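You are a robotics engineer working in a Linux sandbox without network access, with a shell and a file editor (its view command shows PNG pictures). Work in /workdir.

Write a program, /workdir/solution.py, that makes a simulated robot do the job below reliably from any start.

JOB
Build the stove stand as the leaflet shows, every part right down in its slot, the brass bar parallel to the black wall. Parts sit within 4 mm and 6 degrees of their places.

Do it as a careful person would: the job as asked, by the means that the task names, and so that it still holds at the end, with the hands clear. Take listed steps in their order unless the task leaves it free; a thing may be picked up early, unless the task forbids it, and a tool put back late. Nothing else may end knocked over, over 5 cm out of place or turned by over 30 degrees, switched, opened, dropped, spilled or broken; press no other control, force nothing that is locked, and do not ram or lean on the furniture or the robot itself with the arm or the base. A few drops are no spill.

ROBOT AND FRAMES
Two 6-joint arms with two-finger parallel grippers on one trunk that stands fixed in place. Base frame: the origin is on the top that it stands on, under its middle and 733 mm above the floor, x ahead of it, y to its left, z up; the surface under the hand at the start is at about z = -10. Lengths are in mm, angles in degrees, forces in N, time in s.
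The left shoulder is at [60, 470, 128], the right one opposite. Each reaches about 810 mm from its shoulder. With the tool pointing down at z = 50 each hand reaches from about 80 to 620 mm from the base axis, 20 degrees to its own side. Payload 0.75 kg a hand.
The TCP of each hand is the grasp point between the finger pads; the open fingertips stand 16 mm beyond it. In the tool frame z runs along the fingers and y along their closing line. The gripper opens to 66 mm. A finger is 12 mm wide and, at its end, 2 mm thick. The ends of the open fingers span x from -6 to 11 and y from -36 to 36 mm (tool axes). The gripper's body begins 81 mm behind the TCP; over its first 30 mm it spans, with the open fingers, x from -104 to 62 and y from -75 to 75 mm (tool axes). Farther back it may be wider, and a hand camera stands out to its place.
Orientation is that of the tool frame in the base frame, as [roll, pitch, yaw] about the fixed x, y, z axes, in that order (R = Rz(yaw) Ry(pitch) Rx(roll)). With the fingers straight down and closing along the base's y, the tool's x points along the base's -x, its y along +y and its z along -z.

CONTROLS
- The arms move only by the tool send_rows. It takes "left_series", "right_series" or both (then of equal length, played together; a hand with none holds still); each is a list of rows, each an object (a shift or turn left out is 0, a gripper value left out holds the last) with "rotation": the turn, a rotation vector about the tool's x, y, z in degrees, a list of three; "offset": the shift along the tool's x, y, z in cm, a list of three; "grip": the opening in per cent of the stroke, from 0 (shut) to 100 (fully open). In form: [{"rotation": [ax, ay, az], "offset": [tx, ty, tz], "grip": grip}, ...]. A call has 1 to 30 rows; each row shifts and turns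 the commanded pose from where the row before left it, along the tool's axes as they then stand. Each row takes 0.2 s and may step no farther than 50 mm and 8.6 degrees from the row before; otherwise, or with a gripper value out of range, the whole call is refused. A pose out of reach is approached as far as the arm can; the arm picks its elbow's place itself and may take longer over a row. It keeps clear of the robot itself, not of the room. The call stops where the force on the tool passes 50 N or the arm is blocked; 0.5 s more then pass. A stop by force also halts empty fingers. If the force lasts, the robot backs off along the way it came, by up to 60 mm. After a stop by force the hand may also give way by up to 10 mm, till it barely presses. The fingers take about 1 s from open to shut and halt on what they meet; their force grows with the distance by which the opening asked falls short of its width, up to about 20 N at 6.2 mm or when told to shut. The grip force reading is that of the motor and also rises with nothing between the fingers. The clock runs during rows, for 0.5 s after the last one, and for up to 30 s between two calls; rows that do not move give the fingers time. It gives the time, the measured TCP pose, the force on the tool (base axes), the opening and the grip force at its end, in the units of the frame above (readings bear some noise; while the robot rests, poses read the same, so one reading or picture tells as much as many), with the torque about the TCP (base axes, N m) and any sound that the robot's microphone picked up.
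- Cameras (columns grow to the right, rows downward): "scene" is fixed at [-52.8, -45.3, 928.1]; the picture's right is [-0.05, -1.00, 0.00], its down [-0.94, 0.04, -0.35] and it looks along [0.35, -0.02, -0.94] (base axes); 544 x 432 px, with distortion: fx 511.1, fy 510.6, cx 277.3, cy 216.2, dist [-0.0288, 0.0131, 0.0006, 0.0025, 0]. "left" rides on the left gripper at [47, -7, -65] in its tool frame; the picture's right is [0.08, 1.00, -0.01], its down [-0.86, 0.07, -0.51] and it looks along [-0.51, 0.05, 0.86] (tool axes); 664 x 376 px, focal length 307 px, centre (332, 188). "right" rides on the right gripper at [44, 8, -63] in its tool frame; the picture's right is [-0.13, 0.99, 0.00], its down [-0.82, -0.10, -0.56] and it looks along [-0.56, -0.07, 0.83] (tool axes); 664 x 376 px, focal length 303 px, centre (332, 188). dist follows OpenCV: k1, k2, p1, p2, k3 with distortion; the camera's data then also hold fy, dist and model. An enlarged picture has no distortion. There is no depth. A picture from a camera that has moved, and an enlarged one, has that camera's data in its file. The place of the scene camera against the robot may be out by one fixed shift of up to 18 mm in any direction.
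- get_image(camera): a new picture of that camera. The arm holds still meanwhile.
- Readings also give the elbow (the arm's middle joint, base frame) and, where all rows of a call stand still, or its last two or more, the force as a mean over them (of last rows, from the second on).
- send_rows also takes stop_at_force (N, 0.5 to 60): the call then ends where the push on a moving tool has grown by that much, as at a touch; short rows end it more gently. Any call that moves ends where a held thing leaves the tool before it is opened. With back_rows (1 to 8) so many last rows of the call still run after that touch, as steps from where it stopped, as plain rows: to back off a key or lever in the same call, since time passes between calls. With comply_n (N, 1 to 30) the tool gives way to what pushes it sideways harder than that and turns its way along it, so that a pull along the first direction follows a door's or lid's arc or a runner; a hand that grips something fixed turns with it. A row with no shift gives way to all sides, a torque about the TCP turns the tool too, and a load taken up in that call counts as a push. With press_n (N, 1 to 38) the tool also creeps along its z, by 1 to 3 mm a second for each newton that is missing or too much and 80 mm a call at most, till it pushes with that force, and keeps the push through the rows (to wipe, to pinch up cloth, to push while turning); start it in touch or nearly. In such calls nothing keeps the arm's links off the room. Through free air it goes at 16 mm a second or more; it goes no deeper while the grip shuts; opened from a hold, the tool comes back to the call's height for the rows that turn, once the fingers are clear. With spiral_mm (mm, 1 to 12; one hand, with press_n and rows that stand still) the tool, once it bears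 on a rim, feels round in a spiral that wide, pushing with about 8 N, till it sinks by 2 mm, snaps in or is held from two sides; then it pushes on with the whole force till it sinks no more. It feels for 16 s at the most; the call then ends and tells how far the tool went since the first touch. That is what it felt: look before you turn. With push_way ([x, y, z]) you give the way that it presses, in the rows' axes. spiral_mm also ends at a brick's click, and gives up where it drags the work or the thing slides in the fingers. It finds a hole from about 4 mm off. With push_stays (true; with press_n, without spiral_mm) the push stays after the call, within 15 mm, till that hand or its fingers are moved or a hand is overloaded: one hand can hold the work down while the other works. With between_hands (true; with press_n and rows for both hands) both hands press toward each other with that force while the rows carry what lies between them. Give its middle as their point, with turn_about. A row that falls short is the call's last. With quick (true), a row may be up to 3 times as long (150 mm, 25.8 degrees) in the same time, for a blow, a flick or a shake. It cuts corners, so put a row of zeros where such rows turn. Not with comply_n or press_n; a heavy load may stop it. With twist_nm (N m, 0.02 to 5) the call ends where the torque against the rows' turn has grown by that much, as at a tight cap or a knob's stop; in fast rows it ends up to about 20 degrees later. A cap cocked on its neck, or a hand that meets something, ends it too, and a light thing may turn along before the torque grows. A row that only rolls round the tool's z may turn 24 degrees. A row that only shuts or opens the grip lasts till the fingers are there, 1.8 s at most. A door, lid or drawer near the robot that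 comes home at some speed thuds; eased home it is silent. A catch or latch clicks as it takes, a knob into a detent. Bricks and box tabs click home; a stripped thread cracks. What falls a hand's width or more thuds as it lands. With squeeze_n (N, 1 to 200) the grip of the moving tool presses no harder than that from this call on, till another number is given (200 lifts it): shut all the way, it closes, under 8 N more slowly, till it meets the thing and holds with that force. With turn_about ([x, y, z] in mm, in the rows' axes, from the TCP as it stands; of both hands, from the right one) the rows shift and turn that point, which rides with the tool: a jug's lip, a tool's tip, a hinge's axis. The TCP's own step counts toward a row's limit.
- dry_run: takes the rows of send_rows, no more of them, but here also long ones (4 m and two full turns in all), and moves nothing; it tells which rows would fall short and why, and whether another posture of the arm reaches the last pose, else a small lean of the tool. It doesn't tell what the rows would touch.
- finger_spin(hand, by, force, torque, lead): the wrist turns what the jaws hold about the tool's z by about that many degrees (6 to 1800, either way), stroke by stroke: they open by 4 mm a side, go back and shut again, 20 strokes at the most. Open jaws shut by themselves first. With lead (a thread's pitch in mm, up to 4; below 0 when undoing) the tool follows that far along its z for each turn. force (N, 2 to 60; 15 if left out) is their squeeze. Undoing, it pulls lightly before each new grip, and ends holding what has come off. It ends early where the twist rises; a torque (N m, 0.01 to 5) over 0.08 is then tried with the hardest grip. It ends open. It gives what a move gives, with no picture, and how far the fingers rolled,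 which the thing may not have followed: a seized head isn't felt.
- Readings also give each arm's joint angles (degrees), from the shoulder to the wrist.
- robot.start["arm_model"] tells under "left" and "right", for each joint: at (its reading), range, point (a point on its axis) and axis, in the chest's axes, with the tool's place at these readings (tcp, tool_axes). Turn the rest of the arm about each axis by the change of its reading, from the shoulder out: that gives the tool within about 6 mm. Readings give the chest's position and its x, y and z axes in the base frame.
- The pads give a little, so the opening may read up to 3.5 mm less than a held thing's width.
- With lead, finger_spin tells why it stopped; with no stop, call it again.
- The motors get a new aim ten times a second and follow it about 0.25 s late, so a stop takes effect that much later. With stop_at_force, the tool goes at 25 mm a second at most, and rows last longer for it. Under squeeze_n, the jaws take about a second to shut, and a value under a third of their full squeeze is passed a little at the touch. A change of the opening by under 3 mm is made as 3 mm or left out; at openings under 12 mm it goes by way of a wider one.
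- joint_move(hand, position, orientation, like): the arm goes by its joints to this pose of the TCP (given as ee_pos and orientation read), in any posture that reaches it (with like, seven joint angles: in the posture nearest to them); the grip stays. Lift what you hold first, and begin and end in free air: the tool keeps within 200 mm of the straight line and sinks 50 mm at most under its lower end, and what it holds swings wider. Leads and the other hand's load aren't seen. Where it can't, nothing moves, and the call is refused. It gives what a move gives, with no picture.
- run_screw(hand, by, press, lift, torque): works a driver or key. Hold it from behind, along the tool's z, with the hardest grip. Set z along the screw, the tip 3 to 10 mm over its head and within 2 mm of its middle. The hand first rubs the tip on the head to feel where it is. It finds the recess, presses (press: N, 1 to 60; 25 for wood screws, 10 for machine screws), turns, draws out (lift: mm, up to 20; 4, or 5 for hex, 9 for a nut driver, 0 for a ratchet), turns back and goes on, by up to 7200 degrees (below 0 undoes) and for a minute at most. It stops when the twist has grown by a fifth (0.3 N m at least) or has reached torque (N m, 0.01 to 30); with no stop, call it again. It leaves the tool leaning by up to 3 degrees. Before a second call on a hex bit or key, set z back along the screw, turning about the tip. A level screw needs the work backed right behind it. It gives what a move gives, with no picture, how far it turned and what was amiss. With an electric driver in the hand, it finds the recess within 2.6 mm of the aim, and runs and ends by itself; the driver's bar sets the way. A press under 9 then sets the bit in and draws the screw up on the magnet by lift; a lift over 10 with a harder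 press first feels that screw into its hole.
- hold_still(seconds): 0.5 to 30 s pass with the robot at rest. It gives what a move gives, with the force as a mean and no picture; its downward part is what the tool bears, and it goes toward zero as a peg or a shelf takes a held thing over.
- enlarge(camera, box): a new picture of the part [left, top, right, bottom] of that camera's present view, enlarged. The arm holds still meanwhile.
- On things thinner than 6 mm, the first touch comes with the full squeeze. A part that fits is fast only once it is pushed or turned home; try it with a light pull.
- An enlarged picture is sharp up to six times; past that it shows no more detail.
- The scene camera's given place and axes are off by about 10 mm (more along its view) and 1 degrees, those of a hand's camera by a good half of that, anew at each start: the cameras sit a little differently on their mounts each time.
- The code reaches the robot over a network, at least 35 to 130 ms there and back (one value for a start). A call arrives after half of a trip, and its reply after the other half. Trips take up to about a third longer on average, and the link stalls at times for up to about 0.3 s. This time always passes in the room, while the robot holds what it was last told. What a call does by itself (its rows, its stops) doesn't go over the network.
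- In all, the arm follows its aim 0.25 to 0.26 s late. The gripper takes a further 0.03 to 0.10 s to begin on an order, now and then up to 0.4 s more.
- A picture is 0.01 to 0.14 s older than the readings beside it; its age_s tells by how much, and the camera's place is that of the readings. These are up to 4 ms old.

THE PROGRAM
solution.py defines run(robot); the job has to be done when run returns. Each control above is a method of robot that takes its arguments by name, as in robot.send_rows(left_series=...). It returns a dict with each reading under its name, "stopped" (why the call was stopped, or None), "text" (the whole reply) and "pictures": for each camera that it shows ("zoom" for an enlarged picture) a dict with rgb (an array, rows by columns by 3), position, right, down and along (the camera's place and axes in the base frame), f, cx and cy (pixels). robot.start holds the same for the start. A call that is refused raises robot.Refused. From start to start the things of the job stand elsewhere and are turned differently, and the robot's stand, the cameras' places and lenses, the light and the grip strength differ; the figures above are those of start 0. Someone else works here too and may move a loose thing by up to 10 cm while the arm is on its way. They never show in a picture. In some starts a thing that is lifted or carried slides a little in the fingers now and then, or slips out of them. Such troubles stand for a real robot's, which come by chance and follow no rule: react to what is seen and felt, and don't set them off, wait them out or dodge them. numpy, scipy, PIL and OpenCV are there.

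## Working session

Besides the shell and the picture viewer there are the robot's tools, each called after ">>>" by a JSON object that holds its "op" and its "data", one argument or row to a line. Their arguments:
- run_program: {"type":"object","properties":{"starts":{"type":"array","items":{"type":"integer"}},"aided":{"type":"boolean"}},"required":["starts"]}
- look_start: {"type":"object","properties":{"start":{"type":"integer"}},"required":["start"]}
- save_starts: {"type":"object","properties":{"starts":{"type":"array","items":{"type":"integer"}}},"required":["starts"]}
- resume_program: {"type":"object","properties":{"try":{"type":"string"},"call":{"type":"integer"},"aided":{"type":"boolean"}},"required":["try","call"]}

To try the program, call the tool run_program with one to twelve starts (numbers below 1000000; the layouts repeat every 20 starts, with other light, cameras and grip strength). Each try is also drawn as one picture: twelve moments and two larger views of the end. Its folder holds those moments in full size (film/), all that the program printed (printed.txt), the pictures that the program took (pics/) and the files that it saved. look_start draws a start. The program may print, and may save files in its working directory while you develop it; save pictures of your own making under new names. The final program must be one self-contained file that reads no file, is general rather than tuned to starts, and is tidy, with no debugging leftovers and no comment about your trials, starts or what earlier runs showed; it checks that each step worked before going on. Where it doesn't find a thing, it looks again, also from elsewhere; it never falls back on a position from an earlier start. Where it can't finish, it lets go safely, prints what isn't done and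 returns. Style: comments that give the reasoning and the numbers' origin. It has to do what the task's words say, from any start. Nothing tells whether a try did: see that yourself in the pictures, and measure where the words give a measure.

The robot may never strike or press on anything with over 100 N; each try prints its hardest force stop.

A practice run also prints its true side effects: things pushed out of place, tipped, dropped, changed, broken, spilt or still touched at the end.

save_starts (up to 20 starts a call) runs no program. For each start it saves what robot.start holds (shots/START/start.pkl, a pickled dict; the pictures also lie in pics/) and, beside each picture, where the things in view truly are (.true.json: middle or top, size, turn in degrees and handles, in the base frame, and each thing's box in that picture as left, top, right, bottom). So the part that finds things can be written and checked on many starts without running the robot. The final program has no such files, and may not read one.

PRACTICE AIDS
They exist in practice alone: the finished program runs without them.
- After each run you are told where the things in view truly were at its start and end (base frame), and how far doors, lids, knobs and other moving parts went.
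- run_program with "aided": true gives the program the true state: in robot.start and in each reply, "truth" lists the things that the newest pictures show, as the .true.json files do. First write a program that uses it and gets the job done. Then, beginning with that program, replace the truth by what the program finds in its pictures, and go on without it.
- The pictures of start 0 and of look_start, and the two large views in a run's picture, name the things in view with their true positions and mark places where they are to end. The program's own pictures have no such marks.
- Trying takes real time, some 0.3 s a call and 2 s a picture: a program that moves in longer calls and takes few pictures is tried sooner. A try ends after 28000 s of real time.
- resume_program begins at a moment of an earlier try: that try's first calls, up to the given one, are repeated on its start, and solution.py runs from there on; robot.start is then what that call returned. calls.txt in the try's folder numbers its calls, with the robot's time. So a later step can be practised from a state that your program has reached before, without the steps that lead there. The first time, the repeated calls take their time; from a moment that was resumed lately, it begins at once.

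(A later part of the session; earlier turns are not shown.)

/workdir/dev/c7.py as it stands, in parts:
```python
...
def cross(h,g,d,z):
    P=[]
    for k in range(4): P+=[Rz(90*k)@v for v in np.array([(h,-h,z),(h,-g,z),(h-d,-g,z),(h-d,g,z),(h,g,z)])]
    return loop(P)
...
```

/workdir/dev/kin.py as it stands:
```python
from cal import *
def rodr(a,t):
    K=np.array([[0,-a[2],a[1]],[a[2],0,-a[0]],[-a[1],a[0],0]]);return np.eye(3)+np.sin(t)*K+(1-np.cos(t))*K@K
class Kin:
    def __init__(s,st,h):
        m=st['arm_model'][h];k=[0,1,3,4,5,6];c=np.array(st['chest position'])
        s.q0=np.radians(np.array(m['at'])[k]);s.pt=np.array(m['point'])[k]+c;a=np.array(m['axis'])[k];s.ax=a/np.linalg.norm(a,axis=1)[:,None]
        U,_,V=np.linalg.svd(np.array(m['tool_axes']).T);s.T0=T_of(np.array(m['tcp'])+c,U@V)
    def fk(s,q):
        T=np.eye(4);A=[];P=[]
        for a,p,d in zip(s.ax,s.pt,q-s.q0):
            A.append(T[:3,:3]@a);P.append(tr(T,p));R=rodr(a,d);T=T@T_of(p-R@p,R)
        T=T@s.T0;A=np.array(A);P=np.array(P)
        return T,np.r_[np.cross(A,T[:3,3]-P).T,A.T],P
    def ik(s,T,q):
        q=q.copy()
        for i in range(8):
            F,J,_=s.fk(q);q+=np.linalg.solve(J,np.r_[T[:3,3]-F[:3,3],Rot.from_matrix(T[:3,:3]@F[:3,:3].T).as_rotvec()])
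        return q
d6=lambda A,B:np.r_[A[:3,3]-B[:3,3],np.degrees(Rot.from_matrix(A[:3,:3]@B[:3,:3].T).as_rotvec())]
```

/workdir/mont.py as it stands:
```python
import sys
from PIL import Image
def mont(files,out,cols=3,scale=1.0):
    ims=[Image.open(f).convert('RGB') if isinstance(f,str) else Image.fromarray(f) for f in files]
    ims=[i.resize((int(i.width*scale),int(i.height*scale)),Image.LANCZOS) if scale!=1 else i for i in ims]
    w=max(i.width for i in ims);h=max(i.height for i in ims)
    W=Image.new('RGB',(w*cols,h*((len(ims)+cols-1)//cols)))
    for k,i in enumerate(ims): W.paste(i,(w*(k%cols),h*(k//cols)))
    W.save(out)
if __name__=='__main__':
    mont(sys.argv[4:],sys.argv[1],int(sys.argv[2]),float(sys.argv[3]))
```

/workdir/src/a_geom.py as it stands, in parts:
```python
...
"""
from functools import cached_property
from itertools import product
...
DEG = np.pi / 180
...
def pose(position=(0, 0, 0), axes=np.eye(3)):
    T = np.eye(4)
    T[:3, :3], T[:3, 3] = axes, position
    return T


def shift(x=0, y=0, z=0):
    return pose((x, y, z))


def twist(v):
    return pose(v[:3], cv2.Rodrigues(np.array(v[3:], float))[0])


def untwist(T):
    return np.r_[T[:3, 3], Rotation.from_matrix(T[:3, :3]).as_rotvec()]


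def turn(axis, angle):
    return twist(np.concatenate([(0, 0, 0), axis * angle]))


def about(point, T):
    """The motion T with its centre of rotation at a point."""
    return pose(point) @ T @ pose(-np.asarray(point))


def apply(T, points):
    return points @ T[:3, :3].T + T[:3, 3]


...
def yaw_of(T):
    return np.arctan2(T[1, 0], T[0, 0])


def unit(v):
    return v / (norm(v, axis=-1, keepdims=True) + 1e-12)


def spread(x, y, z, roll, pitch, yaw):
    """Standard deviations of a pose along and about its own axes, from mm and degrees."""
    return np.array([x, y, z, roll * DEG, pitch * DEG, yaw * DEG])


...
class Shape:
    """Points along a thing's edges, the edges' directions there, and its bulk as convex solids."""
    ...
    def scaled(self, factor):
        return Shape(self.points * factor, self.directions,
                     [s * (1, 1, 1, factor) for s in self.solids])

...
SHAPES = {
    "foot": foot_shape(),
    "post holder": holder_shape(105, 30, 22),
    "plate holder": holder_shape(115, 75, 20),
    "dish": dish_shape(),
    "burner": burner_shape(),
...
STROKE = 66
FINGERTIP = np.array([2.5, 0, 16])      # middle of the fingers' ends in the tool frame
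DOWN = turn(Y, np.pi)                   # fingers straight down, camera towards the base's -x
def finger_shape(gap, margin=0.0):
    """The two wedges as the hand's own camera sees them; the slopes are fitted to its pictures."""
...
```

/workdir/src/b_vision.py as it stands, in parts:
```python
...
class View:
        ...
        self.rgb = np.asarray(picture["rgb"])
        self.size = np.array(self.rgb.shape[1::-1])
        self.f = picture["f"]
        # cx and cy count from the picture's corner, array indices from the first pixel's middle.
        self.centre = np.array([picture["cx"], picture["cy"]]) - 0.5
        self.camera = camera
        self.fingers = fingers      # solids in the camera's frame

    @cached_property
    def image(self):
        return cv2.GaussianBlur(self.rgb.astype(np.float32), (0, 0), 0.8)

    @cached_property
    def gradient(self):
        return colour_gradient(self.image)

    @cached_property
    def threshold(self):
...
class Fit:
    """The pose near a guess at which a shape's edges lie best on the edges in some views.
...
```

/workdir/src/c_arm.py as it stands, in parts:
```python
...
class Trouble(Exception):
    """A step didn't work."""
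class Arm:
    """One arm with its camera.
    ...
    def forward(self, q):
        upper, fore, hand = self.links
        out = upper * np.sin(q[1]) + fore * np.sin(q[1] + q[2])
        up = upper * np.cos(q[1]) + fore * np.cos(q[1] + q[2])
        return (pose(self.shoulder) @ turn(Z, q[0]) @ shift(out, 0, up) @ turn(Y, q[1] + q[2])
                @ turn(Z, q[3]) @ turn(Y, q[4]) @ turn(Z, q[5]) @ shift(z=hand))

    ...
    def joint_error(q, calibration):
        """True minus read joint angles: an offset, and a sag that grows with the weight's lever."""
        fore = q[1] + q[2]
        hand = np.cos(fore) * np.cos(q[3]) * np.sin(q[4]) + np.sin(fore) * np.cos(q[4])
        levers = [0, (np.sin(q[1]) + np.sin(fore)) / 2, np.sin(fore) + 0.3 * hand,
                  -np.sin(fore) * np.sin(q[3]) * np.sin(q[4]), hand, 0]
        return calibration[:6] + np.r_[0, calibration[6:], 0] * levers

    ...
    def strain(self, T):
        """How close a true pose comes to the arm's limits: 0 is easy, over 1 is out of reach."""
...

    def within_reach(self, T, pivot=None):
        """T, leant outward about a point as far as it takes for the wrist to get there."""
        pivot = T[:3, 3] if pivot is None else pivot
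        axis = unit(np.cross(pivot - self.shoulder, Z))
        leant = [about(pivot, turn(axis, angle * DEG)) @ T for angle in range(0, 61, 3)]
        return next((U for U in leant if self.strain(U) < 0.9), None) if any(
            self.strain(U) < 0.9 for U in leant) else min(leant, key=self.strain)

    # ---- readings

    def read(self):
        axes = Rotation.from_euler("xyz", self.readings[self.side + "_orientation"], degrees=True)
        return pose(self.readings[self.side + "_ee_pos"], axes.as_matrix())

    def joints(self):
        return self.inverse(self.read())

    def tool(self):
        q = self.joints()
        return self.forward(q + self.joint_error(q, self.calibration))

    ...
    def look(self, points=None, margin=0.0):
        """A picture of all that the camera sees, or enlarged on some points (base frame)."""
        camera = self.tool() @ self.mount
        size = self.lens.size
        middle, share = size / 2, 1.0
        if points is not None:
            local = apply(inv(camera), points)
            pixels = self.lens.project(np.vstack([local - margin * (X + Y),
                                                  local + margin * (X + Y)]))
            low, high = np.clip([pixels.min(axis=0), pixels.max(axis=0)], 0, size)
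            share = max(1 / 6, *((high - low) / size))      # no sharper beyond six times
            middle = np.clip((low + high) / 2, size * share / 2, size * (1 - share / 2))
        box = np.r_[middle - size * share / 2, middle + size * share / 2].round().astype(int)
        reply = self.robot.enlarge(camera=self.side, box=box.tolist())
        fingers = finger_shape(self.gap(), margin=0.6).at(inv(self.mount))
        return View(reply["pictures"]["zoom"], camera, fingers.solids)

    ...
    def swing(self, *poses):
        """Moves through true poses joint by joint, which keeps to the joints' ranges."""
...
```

```bash
cd /workdir && cat dev/c2.py dev/c3.py | head -60; cat runs/009_start38/calls.txt | head; cat runs/009_start38/printed.txt | tail -5
```

```text
from cal import *
import sys; sys.path.insert(0,'..'); from mont import mont
np.set_printoptions(precision=1,suppress=True,linewidth=200)
L,R,st=pickle.load(open('../runs/006_start18/log.pkl','rb'))
def model(x):
    a,h,r=52.1,9.4,30.06
    E=rect(0,0,75,75,0)+circ(r,0)
    for sx in(-1,1):
        for sy in(-1,1):E+=rect(a*sx,a*sy,h,h,0)
    return E
s=136.3/150;F=T_of([297,5,7+12*s],Rz(167))
out=[];rec=[]
for h,log in (('left',L),('right',R)):
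  for l in log:
    if l['tag']!='foot':continue
    p=l['p'];T=inv(camT(p))@F;T[:3,3]/=s
    E=np.array(model(0));P=np.concatenate([a+(b-a)*np.arange(0,1,2/np.linalg.norm(b-a))[:,None] for a,b in E])
    g=cv2.GaussianBlur(p['rgb'].astype('f4').mean(2),(0,0),1);g=cv2.GaussianBlur(np.minimum(np.hypot(*np.gradient(g)),4),(0,0),2);G=np.pad(g,1000)
    best=(0,)
    for yw in (-6,-3,0,3,6):
      for dz in (-16,-8,0,8,16):
        T1=T@T_of([0,0,dz],Rz(yw));uv=proj(p,tr(T1,P)).astype(int)+1000
        b=max((G[uv[:,1]+j,uv[:,0]+i].sum(),i,j) for i in range(-40,40,2) for j in range(-40,40,2))
        if b[0]>best[0]:best=b+(T1,)
    b=best;T=b[3];T[:2,3]+=np.array(b[1:3])*T[2,3]/p['f']
    x,Ts,r=calib([p],[T],model,[0],Rs=(8,6,4,3,2),out=out)
    T=Ts[0];T[:3,3]*=s;C=F@inv(T)
    tool=C@inv(camT(p))@l['pose']
    d=lambda A,B:np.r_[A[:3,3]-B[:3,3],np.degrees(Rot.from_matrix(A[:3,:3]@B[:3,:3].T).as_rotvec())]
    print(h[0],np.delete(l['q'],2).round().astype(int),'read-cmd',d(l['pose'],l['cmd']),'true-read',d(tool,l['pose']),round(r,2))
    rec.append((h,l['q'],l['pose'],camT(p),C,r))
pickle.dump(rec,open('rec18.pkl','wb'))
from kin import *
np.set_printoptions(precision=2,suppress=True,linewidth=200)
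L,R,st=pickle.load(open('../runs/006_start18/log.pkl','rb'))
for l in L[38::7]:print(l['tag'],d6(l['pose'],l['cmd']).round())
rec=pickle.load(open('rec18.pkl','rb'))
for h in('left','right'):
    k=Kin(st,h);rr=[r for r in rec if r[0]==h]
    qs=[np.radians(np.delete(r[1],2)) for r in rr]
    print('fk-read',np.abs([d6(k.fk(q)[0],r[2]) for q,r in zip(qs,rr)]).max(0))
    qs=[k.ik(r[2],q) for q,r in zip(qs,rr)]
    M=inv(rr[0][2])@rr[0][3]
    for mode in (0,1):
      def res(v):
        o=[]
        for q,r in zip(qs,rr):
            T,J,P=k.fk(q);g=J[2]/500
            dq=np.radians(v[:6]+np.r_[0,v[12:14],0,v[14],0]*g)
            T=k.fk(q+dq)[0]
            if mode: T=T_of(T[:3,3],Rot.from_rotvec(np.radians(v[19:22])).as_matrix()@T[:3,:3])
            C=T@M@exp6(np.r_[v[6:9],np.radians(v[9:12])])
            Cm=r[4].copy();Cm[:3,3]+=v[15:18]+v[18]*.01*(Cm[:3,3]-[297,5,18])
            o.append(d6(C,Cm)*[1,1,1,3,3,3])
        return np.r_[np.ravel(o),v[:15]*.1,v[15:19],v[19:]*.1]
      s=least_squares(res,np.zeros(22));print(h,s.x[:6],s.x[6:12],s.x[12:15],s.x[15:]);print((s.fun[:6*len(rr)].reshape(-1,6)/[1,1,1,3,3,3]).std(0))
1 2.6 s send_rows
2 6.4 s send_rows
3 8.6 s send_rows
4 10.8 s send_rows
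5 13.0 s send_rows
6 15.2 s send_rows
7 17.4 s send_rows
8 19.7 s send_rows
9 21.9 s send_rows
10 24.1 s send_rows
```

```bash
cd /workdir && python3 - <<'EOF'
import re
p='src/c_arm.py';t=open(p).read()
old=t[t.index("    def within_reach"):t.index("    # ---- readings")]
new='''    def within_reach(self, T):
        """T, leant outward as far as it takes for the wrist to get there."""
        axis = unit(np.cross(T[:3, 3] - self.shoulder, Z))
        leant = [about(T[:3, 3], turn(axis, angle * DEG)) @ T for angle in range(0, 61, 4)]
        return min(leant, key=lambda U: max(self.strain(U), 0.9))

    def bearing(self, point):
        return np.arctan2(*(point - self.shoulder)[1::-1])

    def viewpoint(self, target, distance, lean=0, heading=0, spin=0):
        """The tool's pose at which the camera sees a target just clear of the fingertips.

        The tool leans outward, is turned about the vertical and spun about itself (degrees).
        """
        T = (turn(Z, self.bearing(target) + heading * DEG) @ turn(Y, -lean * DEG)
             @ turn(Z, spin * DEG) @ DOWN)
        ray = unit(FINGERTIP + 12 * X - self.mount[:3, 3])
        return pose(target - apply(T, self.mount[:3, 3] + distance * ray)) @ T

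    def folded(self, swing=0, lean=10):
        """A pose high up and near the shoulder, swung inward by some degrees."""
        return (pose(self.shoulder) @ turn(Z, -self.outward * swing * DEG) @ shift(260, 0, 180)
                @ turn(Y, -lean * DEG) @ DOWN)

'''
t=t.replace(old,new).replace("def tool(self)","def pose(self)").replace("self.tool()","self.pose()")
open(p,'w').write(t)
EOF
cat > src/e_cal.py <<'EOF'


# ---------------------------------------------------------------- calibration

def calibrate_mount(arm, views):
    """Finds where the camera truly sits on the hand, from the open fingers in its pictures."""
    outline = finger_shape(STROKE)
    own = [view.moved(arm.mount, fingers=[]) for view in views]
    fit = Fit(Shape(outline.points, outline.directions), np.eye(4), spread(5, 5, 5, .4, .4, .4),
              own, trials=4000)
    note("mount", arm.side, untwist(fit.pose)[:3], fit.support)
    if fit.support < 0.5:
        raise Trouble(f"the {arm.side} camera doesn't show its fingers")
    arm.mount = inv(fit.pose) @ arm.mount


def calibrate_joints(arms, sightings, foot):
    """Fits the arms' joint errors so that all their sightings show one level foot.

    A sighting is an arm, its joint readings, and the foot's pose in its camera's frame. Returns
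    the foot's pose, and the factor by which the foot is larger than the sightings took it to be.
    """
    def unpack(p):
        own = {arm: (c[:10], about(FINGERTIP, twist(np.r_[0, 0, 0, c[10:]])) @ arm.mount)
               for arm, c in zip(arms, p[5:].reshape(-1, 13) * DEG)}
        return pose(p[:3]) @ turn(Z, p[3] * DEG), 1 + p[4] / 100, own

    def misfit(p):
        level, factor, own = unpack(p)
        # Joints are off by a few degrees, and the camera is turned by about half a degree.
        result = [p[5:] / np.tile([2] * 10 + [0.6] * 3, len(arms))]
        for arm, q, seen in sightings:
            calibration, mount = own[arm]
            camera = arm.forward(q + arm.joint_error(q, calibration)) @ mount
            error = untwist(inv(level) @ camera @ pose(seen[:3, 3] * factor, seen[:3, :3]))
            result.append(error / spread(1, 1, 1, .25, .25, .25))
        return np.concatenate(result)

    start = np.r_[foot[:3, 3], yaw_of(foot) / DEG, np.zeros(1 + 13 * len(arms))]
    solution = least_squares(misfit, start, loss="soft_l1", f_scale=2, max_nfev=40, ftol=1e-4)
    note("joints", len(sightings), solution.x[5:].reshape(-1, 13), solution.fun[26:].reshape(-1, 6).std(0))
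    level, factor, own = unpack(solution.x)
    for arm in arms:
        arm.calibration, arm.mount = own[arm]
    return level, factor
EOF
python3 - <<'EOF'
p='/workdir/src/b_vision.py';t=open(p).read()
t=t.replace('''    @cached_property
    def image(self):''','''    def moved(self, camera, fingers):
        """The same picture with better knowledge of where it was taken from."""
        view = copy(self)
        view.camera, view.fingers = camera, fingers
        return view

    @cached_property
    def image(self):''')
open(p,'w').write(t)
p='/workdir/src/a_geom.py';t=open(p).read()
t=t.replace("from functools","from copy import copy\nfrom functools")
open(p,'w').write(t)
EOF
cat > dev/h0.py <<'EOF'


# ---- dev harness
import pickle, time, os
np.set_printoptions(precision=2,suppress=True,linewidth=220)
NAMES={'cast foot':'foot','priming dish':'dish','purple burner':'burner','grooved post':'post','vented wall':'red wall','port wall':'black wall','brass cross bar':'brass bar','steel cross bar':'steel bar','post holder':'post holder','plate holder':'plate holder','leaflet':'leaflet'}
def tpose(t): return shift(t['centre'][0],t['centre'][1],t['foot_top_z'][0])@turn(Z,t['yaw']*DEG)
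CALLS=[0]
def note(*a):
    with open('log.txt','a') as f: print(f'[{CALLS[0]}]',*[round(float(x),2) if isinstance(x,(float,np.floating)) else x for x in a],file=f)
def d6(T): return untwist(T)/spread(*[1]*6)
EOF
cat > dev/x1.py <<'EOF'
def run(robot):
    rd=dict(robot.start);arms=[Arm(robot,h,rd) for h in('left','right')]
    tr=robot.start['truth'];t=[t for t in tr if t['name']=='cast foot'][0];F=tpose(t);s=t['size'][0]/150
    for a in arms:a.swing(a.folded())
    keep=[];sight=[]
    shape=SHAPES['foot'].scaled(s)
    for a in arms:
        vs=[]
        for sw,lean in((10,0),(45,10),(75,-5),(100,-25),(45,-25)):
            ok=a.swing(a.folded(sw,lean));vs.append(a.look());keep.append((a.side,'survey',a.joints(),vs[-1]));note(a.side,sw,ok,a.strain(a.folded(sw,lean)))
        calibrate_mount(a,vs[:3])
        G=F;sig=spread(15,15,15,3,3,3)
        for args in((330,10,0,0),(330,35,0,0),(260,20,40,0),(220,5,0,80),(200,-10,0,0),(220,5,0,-80),(260,20,-40,0),(170,15,0,0)):
            T=a.within_reach(a.viewpoint(F[:3,3]+Z*24,*args))
            if a.strain(T)>1: note('skip',args);continue
            ok=a.swing(T);v=a.look();f=Fit(shape,G,sig,[v],trials=4000)
            note(args,ok,a.strain(T),d6(inv(F)@f.pose),f.support,f.count)
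            keep.append((a.side,'cal',a.joints(),v))
            if f.support>.7: sight.append((a,a.joints(),inv(v.camera)@f.pose));G=f.pose;sig=spread(8,8,8,2,2,2)
        a.swing(a.folded(45),a.folded())
    t0=time.time();L,k=calibrate_joints(arms,sight,F)
    print('foot',d6(inv(F)@L),round(k,4),round(time.time()-t0,1))
    A={a.side:a for a in arms}
    pickle.dump(dict(start=robot.start,cal={h:(a.calibration,a.mount) for h,a in A.items()},foot=L,s=s*k,
       views=[(h,tag,q,dict(rgb=v.rgb,f=v.f,cx=v.centre[0]+.5,cy=v.centre[1]+.5)) for h,tag,q,v in keep]),open('survey.pkl','wb'))
EOF
cat > mk.sh <<'EOF'
#!/bin/sh
# ./mk.sh [harness files...]
cd /workdir && cat src/*.py "$@" > solution.py && python3 -m py_compile solution.py && wc -l solution.py
EOF
chmod +x mk.sh && ./mk.sh dev/h0.py dev/x1.py
```

```text
739 solution.py
```

>>> {"op": "run_program", "data": {
  "starts": [21,29,37],
  "aided": true
}}

```text
start 21: the program ran to its end; ended at 118 s after 57 calls; force stops 0; side effects: none; picture: runs/010_start21/film.png
truly, at the start (base frame, mm): cast foot middle [421.0, -88.0, 5.0], turned -92.0 degrees; priming dish middle [223.0, 110.0, 0.0], turned 136.0 degrees; purple burner middle [201.0, 9.0, 12.0], turned 35.0 degrees; grooved post middle [403.0, 249.0, 51.0], turned 97.0 degrees; grooved post middle [410.0, 192.0, 51.0], turned -80.0 degrees; grooved post middle [417.0, 135.0, 51.0], turned -80.0 degrees; grooved post middle [423.0, 78.0, 51.0], turned 97.0 degrees; vented wall middle [257.0, -464.0, 38.0], turned 163.0 degrees; vented wall middle [270.0, -423.0, 38.0], turned 163.0 degrees; vented wall middle [283.0, -381.0, 38.0], turned 163.0 degrees; port wall middle [295.0, -342.0, 38.0], turned 163.0 degrees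; brass cross bar middle [321.0, -257.0, 18.0], turned 163.0 degrees; steel cross bar middle [309.0, -298.0, 18.0], turned -17.0 degrees; plate holder middle [289.0, -360.0, 3.0], turned -107.0 degrees; post holder middle [413.0, 163.0, 4.0], turned -83.0 degrees; leaflet middle [693.0, 9.0, 134.0], turned -104.0 degrees
truly, at the end (base frame, mm): cast foot middle [421.0, -88.0, 5.0], turned -92.0 degrees; priming dish middle [223.0, 110.0, 0.0], turned 136.0 degrees; purple burner middle [201.0, 9.0, 12.0], turned 35.0 degrees; grooved post middle [403.0, 249.0, 51.0], turned 97.0 degrees; grooved post middle [410.0, 192.0, 51.0], turned -80.0 degrees; grooved post middle [417.0, 135.0, 51.0], turned -80.0 degrees; grooved post middle [423.0, 78.0, 51.0], turned 97.0 degrees; vented wall middle [257.0, -464.0, 38.0], turned 163.0 degrees; vented wall middle [270.0, -423.0, 38.0], turned 163.0 degrees; vented wall middle [283.0, -381.0, 38.0], turned 163.0 degrees; port wall middle [295.0, -342.0, 38.0], turned 163.0 degrees; brass cross bar middle [321.0, -257.0, 18.0], turned 163.0 degrees; steel cross bar middle [309.0, -298.0, 18.0], turned -17.0 degrees; plate holder middle [289.0, -360.0, 3.0], turned -107.0 degrees; post holder middle [413.0, 163.0, 4.0], turned -83.0 degrees
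foot [ 1.3  -1.79 -2.05  0.    0.    0.74] 0.9948 0.7

start 29: the program ran to its end; ended at 108 s after 56 calls; force stops 0; side effects: none; picture: runs/010_start29/film.png
truly, at the start (base frame, mm): cast foot middle [213.0, -1.0, 11.0], turned -172.0 degrees; priming dish middle [361.0, -5.0, 7.0], turned -85.0 degrees; purple burner middle [267.0, 259.0, 16.0], turned -93.0 degrees; grooved post middle [398.0, 334.0, 48.0], turned 87.0 degrees; grooved post middle [396.0, 288.0, 48.0], turned 87.0 degrees; grooved post middle [394.0, 242.0, 48.0], turned 87.0 degrees; grooved post middle [391.0, 196.0, 48.0], turned 87.0 degrees; vented wall middle [306.0, -318.0, 37.0], turned -168.0 degrees; vented wall middle [298.0, -283.0, 37.0], turned -168.0 degrees; vented wall middle [291.0, -249.0, 37.0], turned -168.0 degrees; port wall middle [284.0, -217.0, 37.0], turned -168.0 degrees; brass cross bar middle [269.0, -147.0, 21.0], turned -168.0 degrees; steel cross bar middle [276.0, -181.0, 21.0], turned -168.0 degrees; plate holder middle [287.0, -232.0, 9.0], turned -78.0 degrees; post holder middle [395.0, 265.0, 10.0], turned -93.0 degrees; leaflet middle [558.0, -17.0, 130.0], turned -95.0 degrees
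truly, at the end (base frame, mm): cast foot middle [213.0, -1.0, 11.0], turned -172.0 degrees; priming dish middle [361.0, -5.0, 7.0], turned -85.0 degrees; purple burner middle [267.0, 259.0, 16.0], turned -93.0 degrees; grooved post middle [398.0, 334.0, 48.0], turned 87.0 degrees; grooved post middle [396.0, 288.0, 48.0], turned 87.0 degrees; grooved post middle [394.0, 242.0, 48.0], turned 87.0 degrees; grooved post middle [391.0, 196.0, 48.0], turned 87.0 degrees; vented wall middle [306.0, -318.0, 37.0], turned -168.0 degrees; vented wall middle [298.0, -283.0, 37.0], turned -168.0 degrees; vented wall middle [291.0, -249.0, 37.0], turned -168.0 degrees; port wall middle [284.0, -217.0, 37.0], turned -168.0 degrees; brass cross bar middle [269.0, -147.0, 21.0], turned -168.0 degrees; steel cross bar middle [276.0, -181.0, 21.0], turned -168.0 degrees; post holder middle [395.0, 265.0, 10.0], turned -93.0 degrees; plate holder middle [287.0, -232.0, 9.0], turned -78.0 degrees
foot [1.06 1.65 0.74 0.   0.   0.13] 0.9963 0.8

start 37: the program ran to its end; ended at 115 s after 57 calls; force stops 0; side effects: none; picture: runs/010_start37/film.png
truly, at the start (base frame, mm): cast foot middle [370.0, 126.0, 6.0], turned -167.0 degrees; priming dish middle [231.0, 152.0, 2.0], turned 112.0 degrees; purple burner middle [183.0, 319.0, 12.0], turned 11.0 degrees; grooved post middle [273.0, 416.0, 45.0], turned 93.0 degrees; grooved post middle [280.0, 368.0, 45.0], turned 104.0 degrees; grooved post middle [286.0, 320.0, 45.0], turned 98.0 degrees; grooved post middle [293.0, 272.0, 45.0], turned 98.0 degrees; vented wall middle [323.0, -254.0, 34.0], turned -168.0 degrees; vented wall middle [315.0, -217.0, 34.0], turned -168.0 degrees; vented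 wall middle [307.0, -181.0, 34.0], turned -168.0 degrees; port wall middle [300.0, -147.0, 34.0], turned -168.0 degrees; brass cross bar middle [284.0, -73.0, 16.0], turned -168.0 degrees; steel cross bar middle [292.0, -109.0, 16.0], turned -168.0 degrees; plate holder middle [303.0, -163.0, 4.0], turned -78.0 degrees; post holder middle [283.0, 344.0, 5.0], turned -82.0 degrees; leaflet middle [606.0, 26.0, 135.0], turned -78.0 degrees
truly, at the end (base frame, mm): cast foot middle [370.0, 126.0, 6.0], turned -167.0 degrees; priming dish middle [231.0, 152.0, 2.0], turned 112.0 degrees; purple burner middle [183.0, 319.0, 12.0], turned 11.0 degrees; grooved post middle [273.0, 416.0, 45.0], turned 93.0 degrees; grooved post middle [280.0, 368.0, 45.0], turned 104.0 degrees; grooved post middle [286.0, 320.0, 45.0], turned 98.0 degrees; grooved post middle [293.0, 272.0, 45.0], turned 98.0 degrees; vented wall middle [323.0, -254.0, 34.0], turned -168.0 degrees; vented wall middle [315.0, -217.0, 34.0], turned -168.0 degrees; vented wall middle [307.0, -181.0, 34.0], turned -168.0 degrees; port wall middle [300.0, -147.0, 34.0], turned -168.0 degrees; brass cross bar middle [284.0, -73.0, 16.0], turned -168.0 degrees; steel cross bar middle [292.0, -109.0, 16.0], turned -168.0 degrees; post holder middle [283.0, 344.0, 5.0], turned -82.0 degrees; plate holder middle [303.0, -163.0, 4.0], turned -78.0 degrees
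foot [ 3.4  -1.41  2.09  0.    0.    0.82] 0.9945 0.5
```

```bash
cd /workdir; cat runs/010_start21/log.txt runs/010_start37/log.txt | cut -c1-200; python3 -c "
import pickle
from mont import mont
d=pickle.load(open('runs/010_start21/survey.pkl','rb'))
mont([v[3]['rgb'] for v in d['views'] if v[1]=='survey']+[v[3]['rgb'] for v in d['views'] if v[1]=='cal'][:6],'pics/a.png',4,0.6)
"
```

```text
[0] left 10 True 0
[0] left 45 True 0
[0] left 75 True 0
[0] left 100 True 1.44
[0] left 45 True 1.44
[0] mount left [ 0.18  2.37 -3.42] 0.99
[0] (330, 10, 0, 0) True 0.53 [15.56 -4.92  6.2  -1.46 -3.23  2.16] 0.99 335
[0] (330, 35, 0, 0) True 0 [ 4.27  2.68 10.6  -1.99 -3.53  3.88] 0.98 346
[0] (260, 20, 40, 0) True 0.64 [ 9.15 -6.75 -1.61 -2.05 -3.07  2.08] 0.99 312
[0] (220, 5, 0, 80) True 0.62 [ 8.82 -6.95  2.85 -2.4  -3.14  2.6 ] 1.0 237
[0] (200, -10, 0, 0) True 0.6 [11.47 -5.16  5.43 -1.89 -3.55  2.77] 1.0 141
[0] (220, 5, 0, -80) True 0.85 [14.35 -5.56  7.25 -1.92 -4.02  2.24] 1.0 251
[0] (260, 20, -40, 0) True 0.46 [13.1   1.28 12.36 -1.26 -3.44  3.15] 1.0 340
[0] (170, 15, 0, 0) True 0.85 [ 9.19 -2.44  5.28 -1.52 -3.42  2.74] 0.99 226
[0] right 10 True 0
[0] right 45 True 0
[0] right 75 True 0
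[0] right 100 True 1.44
[0] right 45 False 1.44
[0] mount right [-0.32  4.95 -4.46] 0.98
[0] (330, 10, 0, 0) True 0 [-25.49 -17.16  11.78  -4.91   6.58  -4.2 ] 1.0 339
[0] (330, 35, 0, 0) True 0 [-5.68  5.4  15.54 -5.3   7.5  -6.35] 0.98 346
[0] (260, 20, 40, 0) True 0 [-23.4    3.18  25.5   -3.92   7.38  -6.02] 1.0 352
[0] (220, 5, 0, 80) True 0 [-21.65 -14.94  10.24  -4.85   6.94  -4.38] 0.97 275
[0] (200, -10, 0, 0) True 0.62 [-14.71 -12.01   4.62  -4.29   5.93  -3.2 ] 1.0 259
[0] (220, 5, 0, -80) True 0 [ -8.68 -18.33  -0.66  -5.63   5.42  -5.17] 0.99 265
[0] (260, 20, -40, 0) True 0 [  0.05 -21.24 -11.05  -6.22   5.25  -5.94] 0.98 313
[0] (170, 15, 0, 0) True 0 [-7.76 -5.99  5.63 -5.08  6.36 -6.95] 1.0 230
[0] joints 16 [[-0.93  1.84 -1.03  3.07  1.53  1.32 -0.73 -0.12 -0.34  0.    0.26  0.28  0.13]
 [ 2.72  1.54 -0.13 -7.64  0.32 -2.33 -0.73 -0.19 -0.14 -0.42  0.04  0.3  -0.2 ]] [0.68 0.51 0.6  0.57 0.69 0.34]
[0] left 10 True 0
[0] left 45 True 0
[0] left 75 True 0
[0] left 100 True 1.44
[0] left 45 False 1.44
[0] mount left [-6.05 -6.22  8.21] 0.97
[0] (330, 10, 0, 0) True 0 [-13.32  -1.33   0.24  -1.35   2.62   1.75] 1.0 352
[0] (330, 35, 0, 0) True 0 [-5.9   1.12  2.07 -0.72  1.7   0.83] 0.99 347
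[0] (260, 20, 40, 0) True 0 [-5.3   8.19  4.8   0.52  2.12  0.5 ] 0.99 347
[0] (220, 5, 0, 80) True 0 [-6.91  2.24 -0.82 -0.33  2.46  1.13] 0.98 320
[0] (200, -10, 0, 0) True 0 [-7.68  1.29 -3.96 -1.11  2.95  1.32] 0.99 309
[0] (220, 5, 0, -80) True 0 [-6.92  1.62 -3.75 -1.02  2.97  1.18] 1.0 313
[0] (260, 20, -40, 0) True 0 [-5.97 -3.74 -8.37 -2.29  2.03  1.17] 1.0 345
[0] (170, 15, 0, 0) True 0 [-2.78  3.31 -1.16 -0.74  2.24  0.63] 1.0 276
[0] right 10 True 0
[0] right 45 True 0
[0] right 75 True 0
[0] right 100 True 1.44
[0] right 45 True 1.44
[0] mount right [-2.64  2.04 -4.22] 0.99
[0] (330, 10, 0, 0) True 0.38 [ 6.8  -1.2  -1.98 -0.69 -1.7  -0.02] 0.96 337
[0] (330, 35, 0, 0) True 0.13 [-1.21  6.1  -3.42 -0.64 -1.66 -1.2 ] 0.91 322
[0] (260, 20, 40, 0) True 0.2 [ 2.51 -2.07  3.87 -1.33 -1.42 -0.25] 1.0 351
[0] (220, 5, 0, 80) True 0.74 [ 3.66 -0.76  0.18 -1.13 -1.45 -0.18] 0.99 326
[0] (200, -10, 0, 0) True 0.87 [ 2.67  0.18 -1.04 -0.86 -1.71 -0.08] 0.99 212
[0] (220, 5, 0, -80) True 0.56 [ 2.13  2.46 -3.27 -0.82 -1.89 -0.26] 0.98 304
[0] (260, 20, -40, 0) True 0.71 [ 3.49  3.18 -6.19 -0.5  -1.79 -0.29] 0.99 350
[0] (170, 15, 0, 0) True 0.87 [ 1.7   0.99 -1.26 -0.86 -1.66 -0.22] 0.97 301
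[0] joints 16 [[ 1.14 -0.85  0.87 -2.76  1.12  1.84  0.12 -0.4  -0.08 -0.29  0.2  -0.32  0.15]
 [ 1.09  0.08 -0.03 -1.93 -0.05 -0.11 -0.04 -0.28  0.25  0.03 -0.09 -0.08  0.01]] [0.53 0.36 0.38 0.48 0.36 0.24]
```

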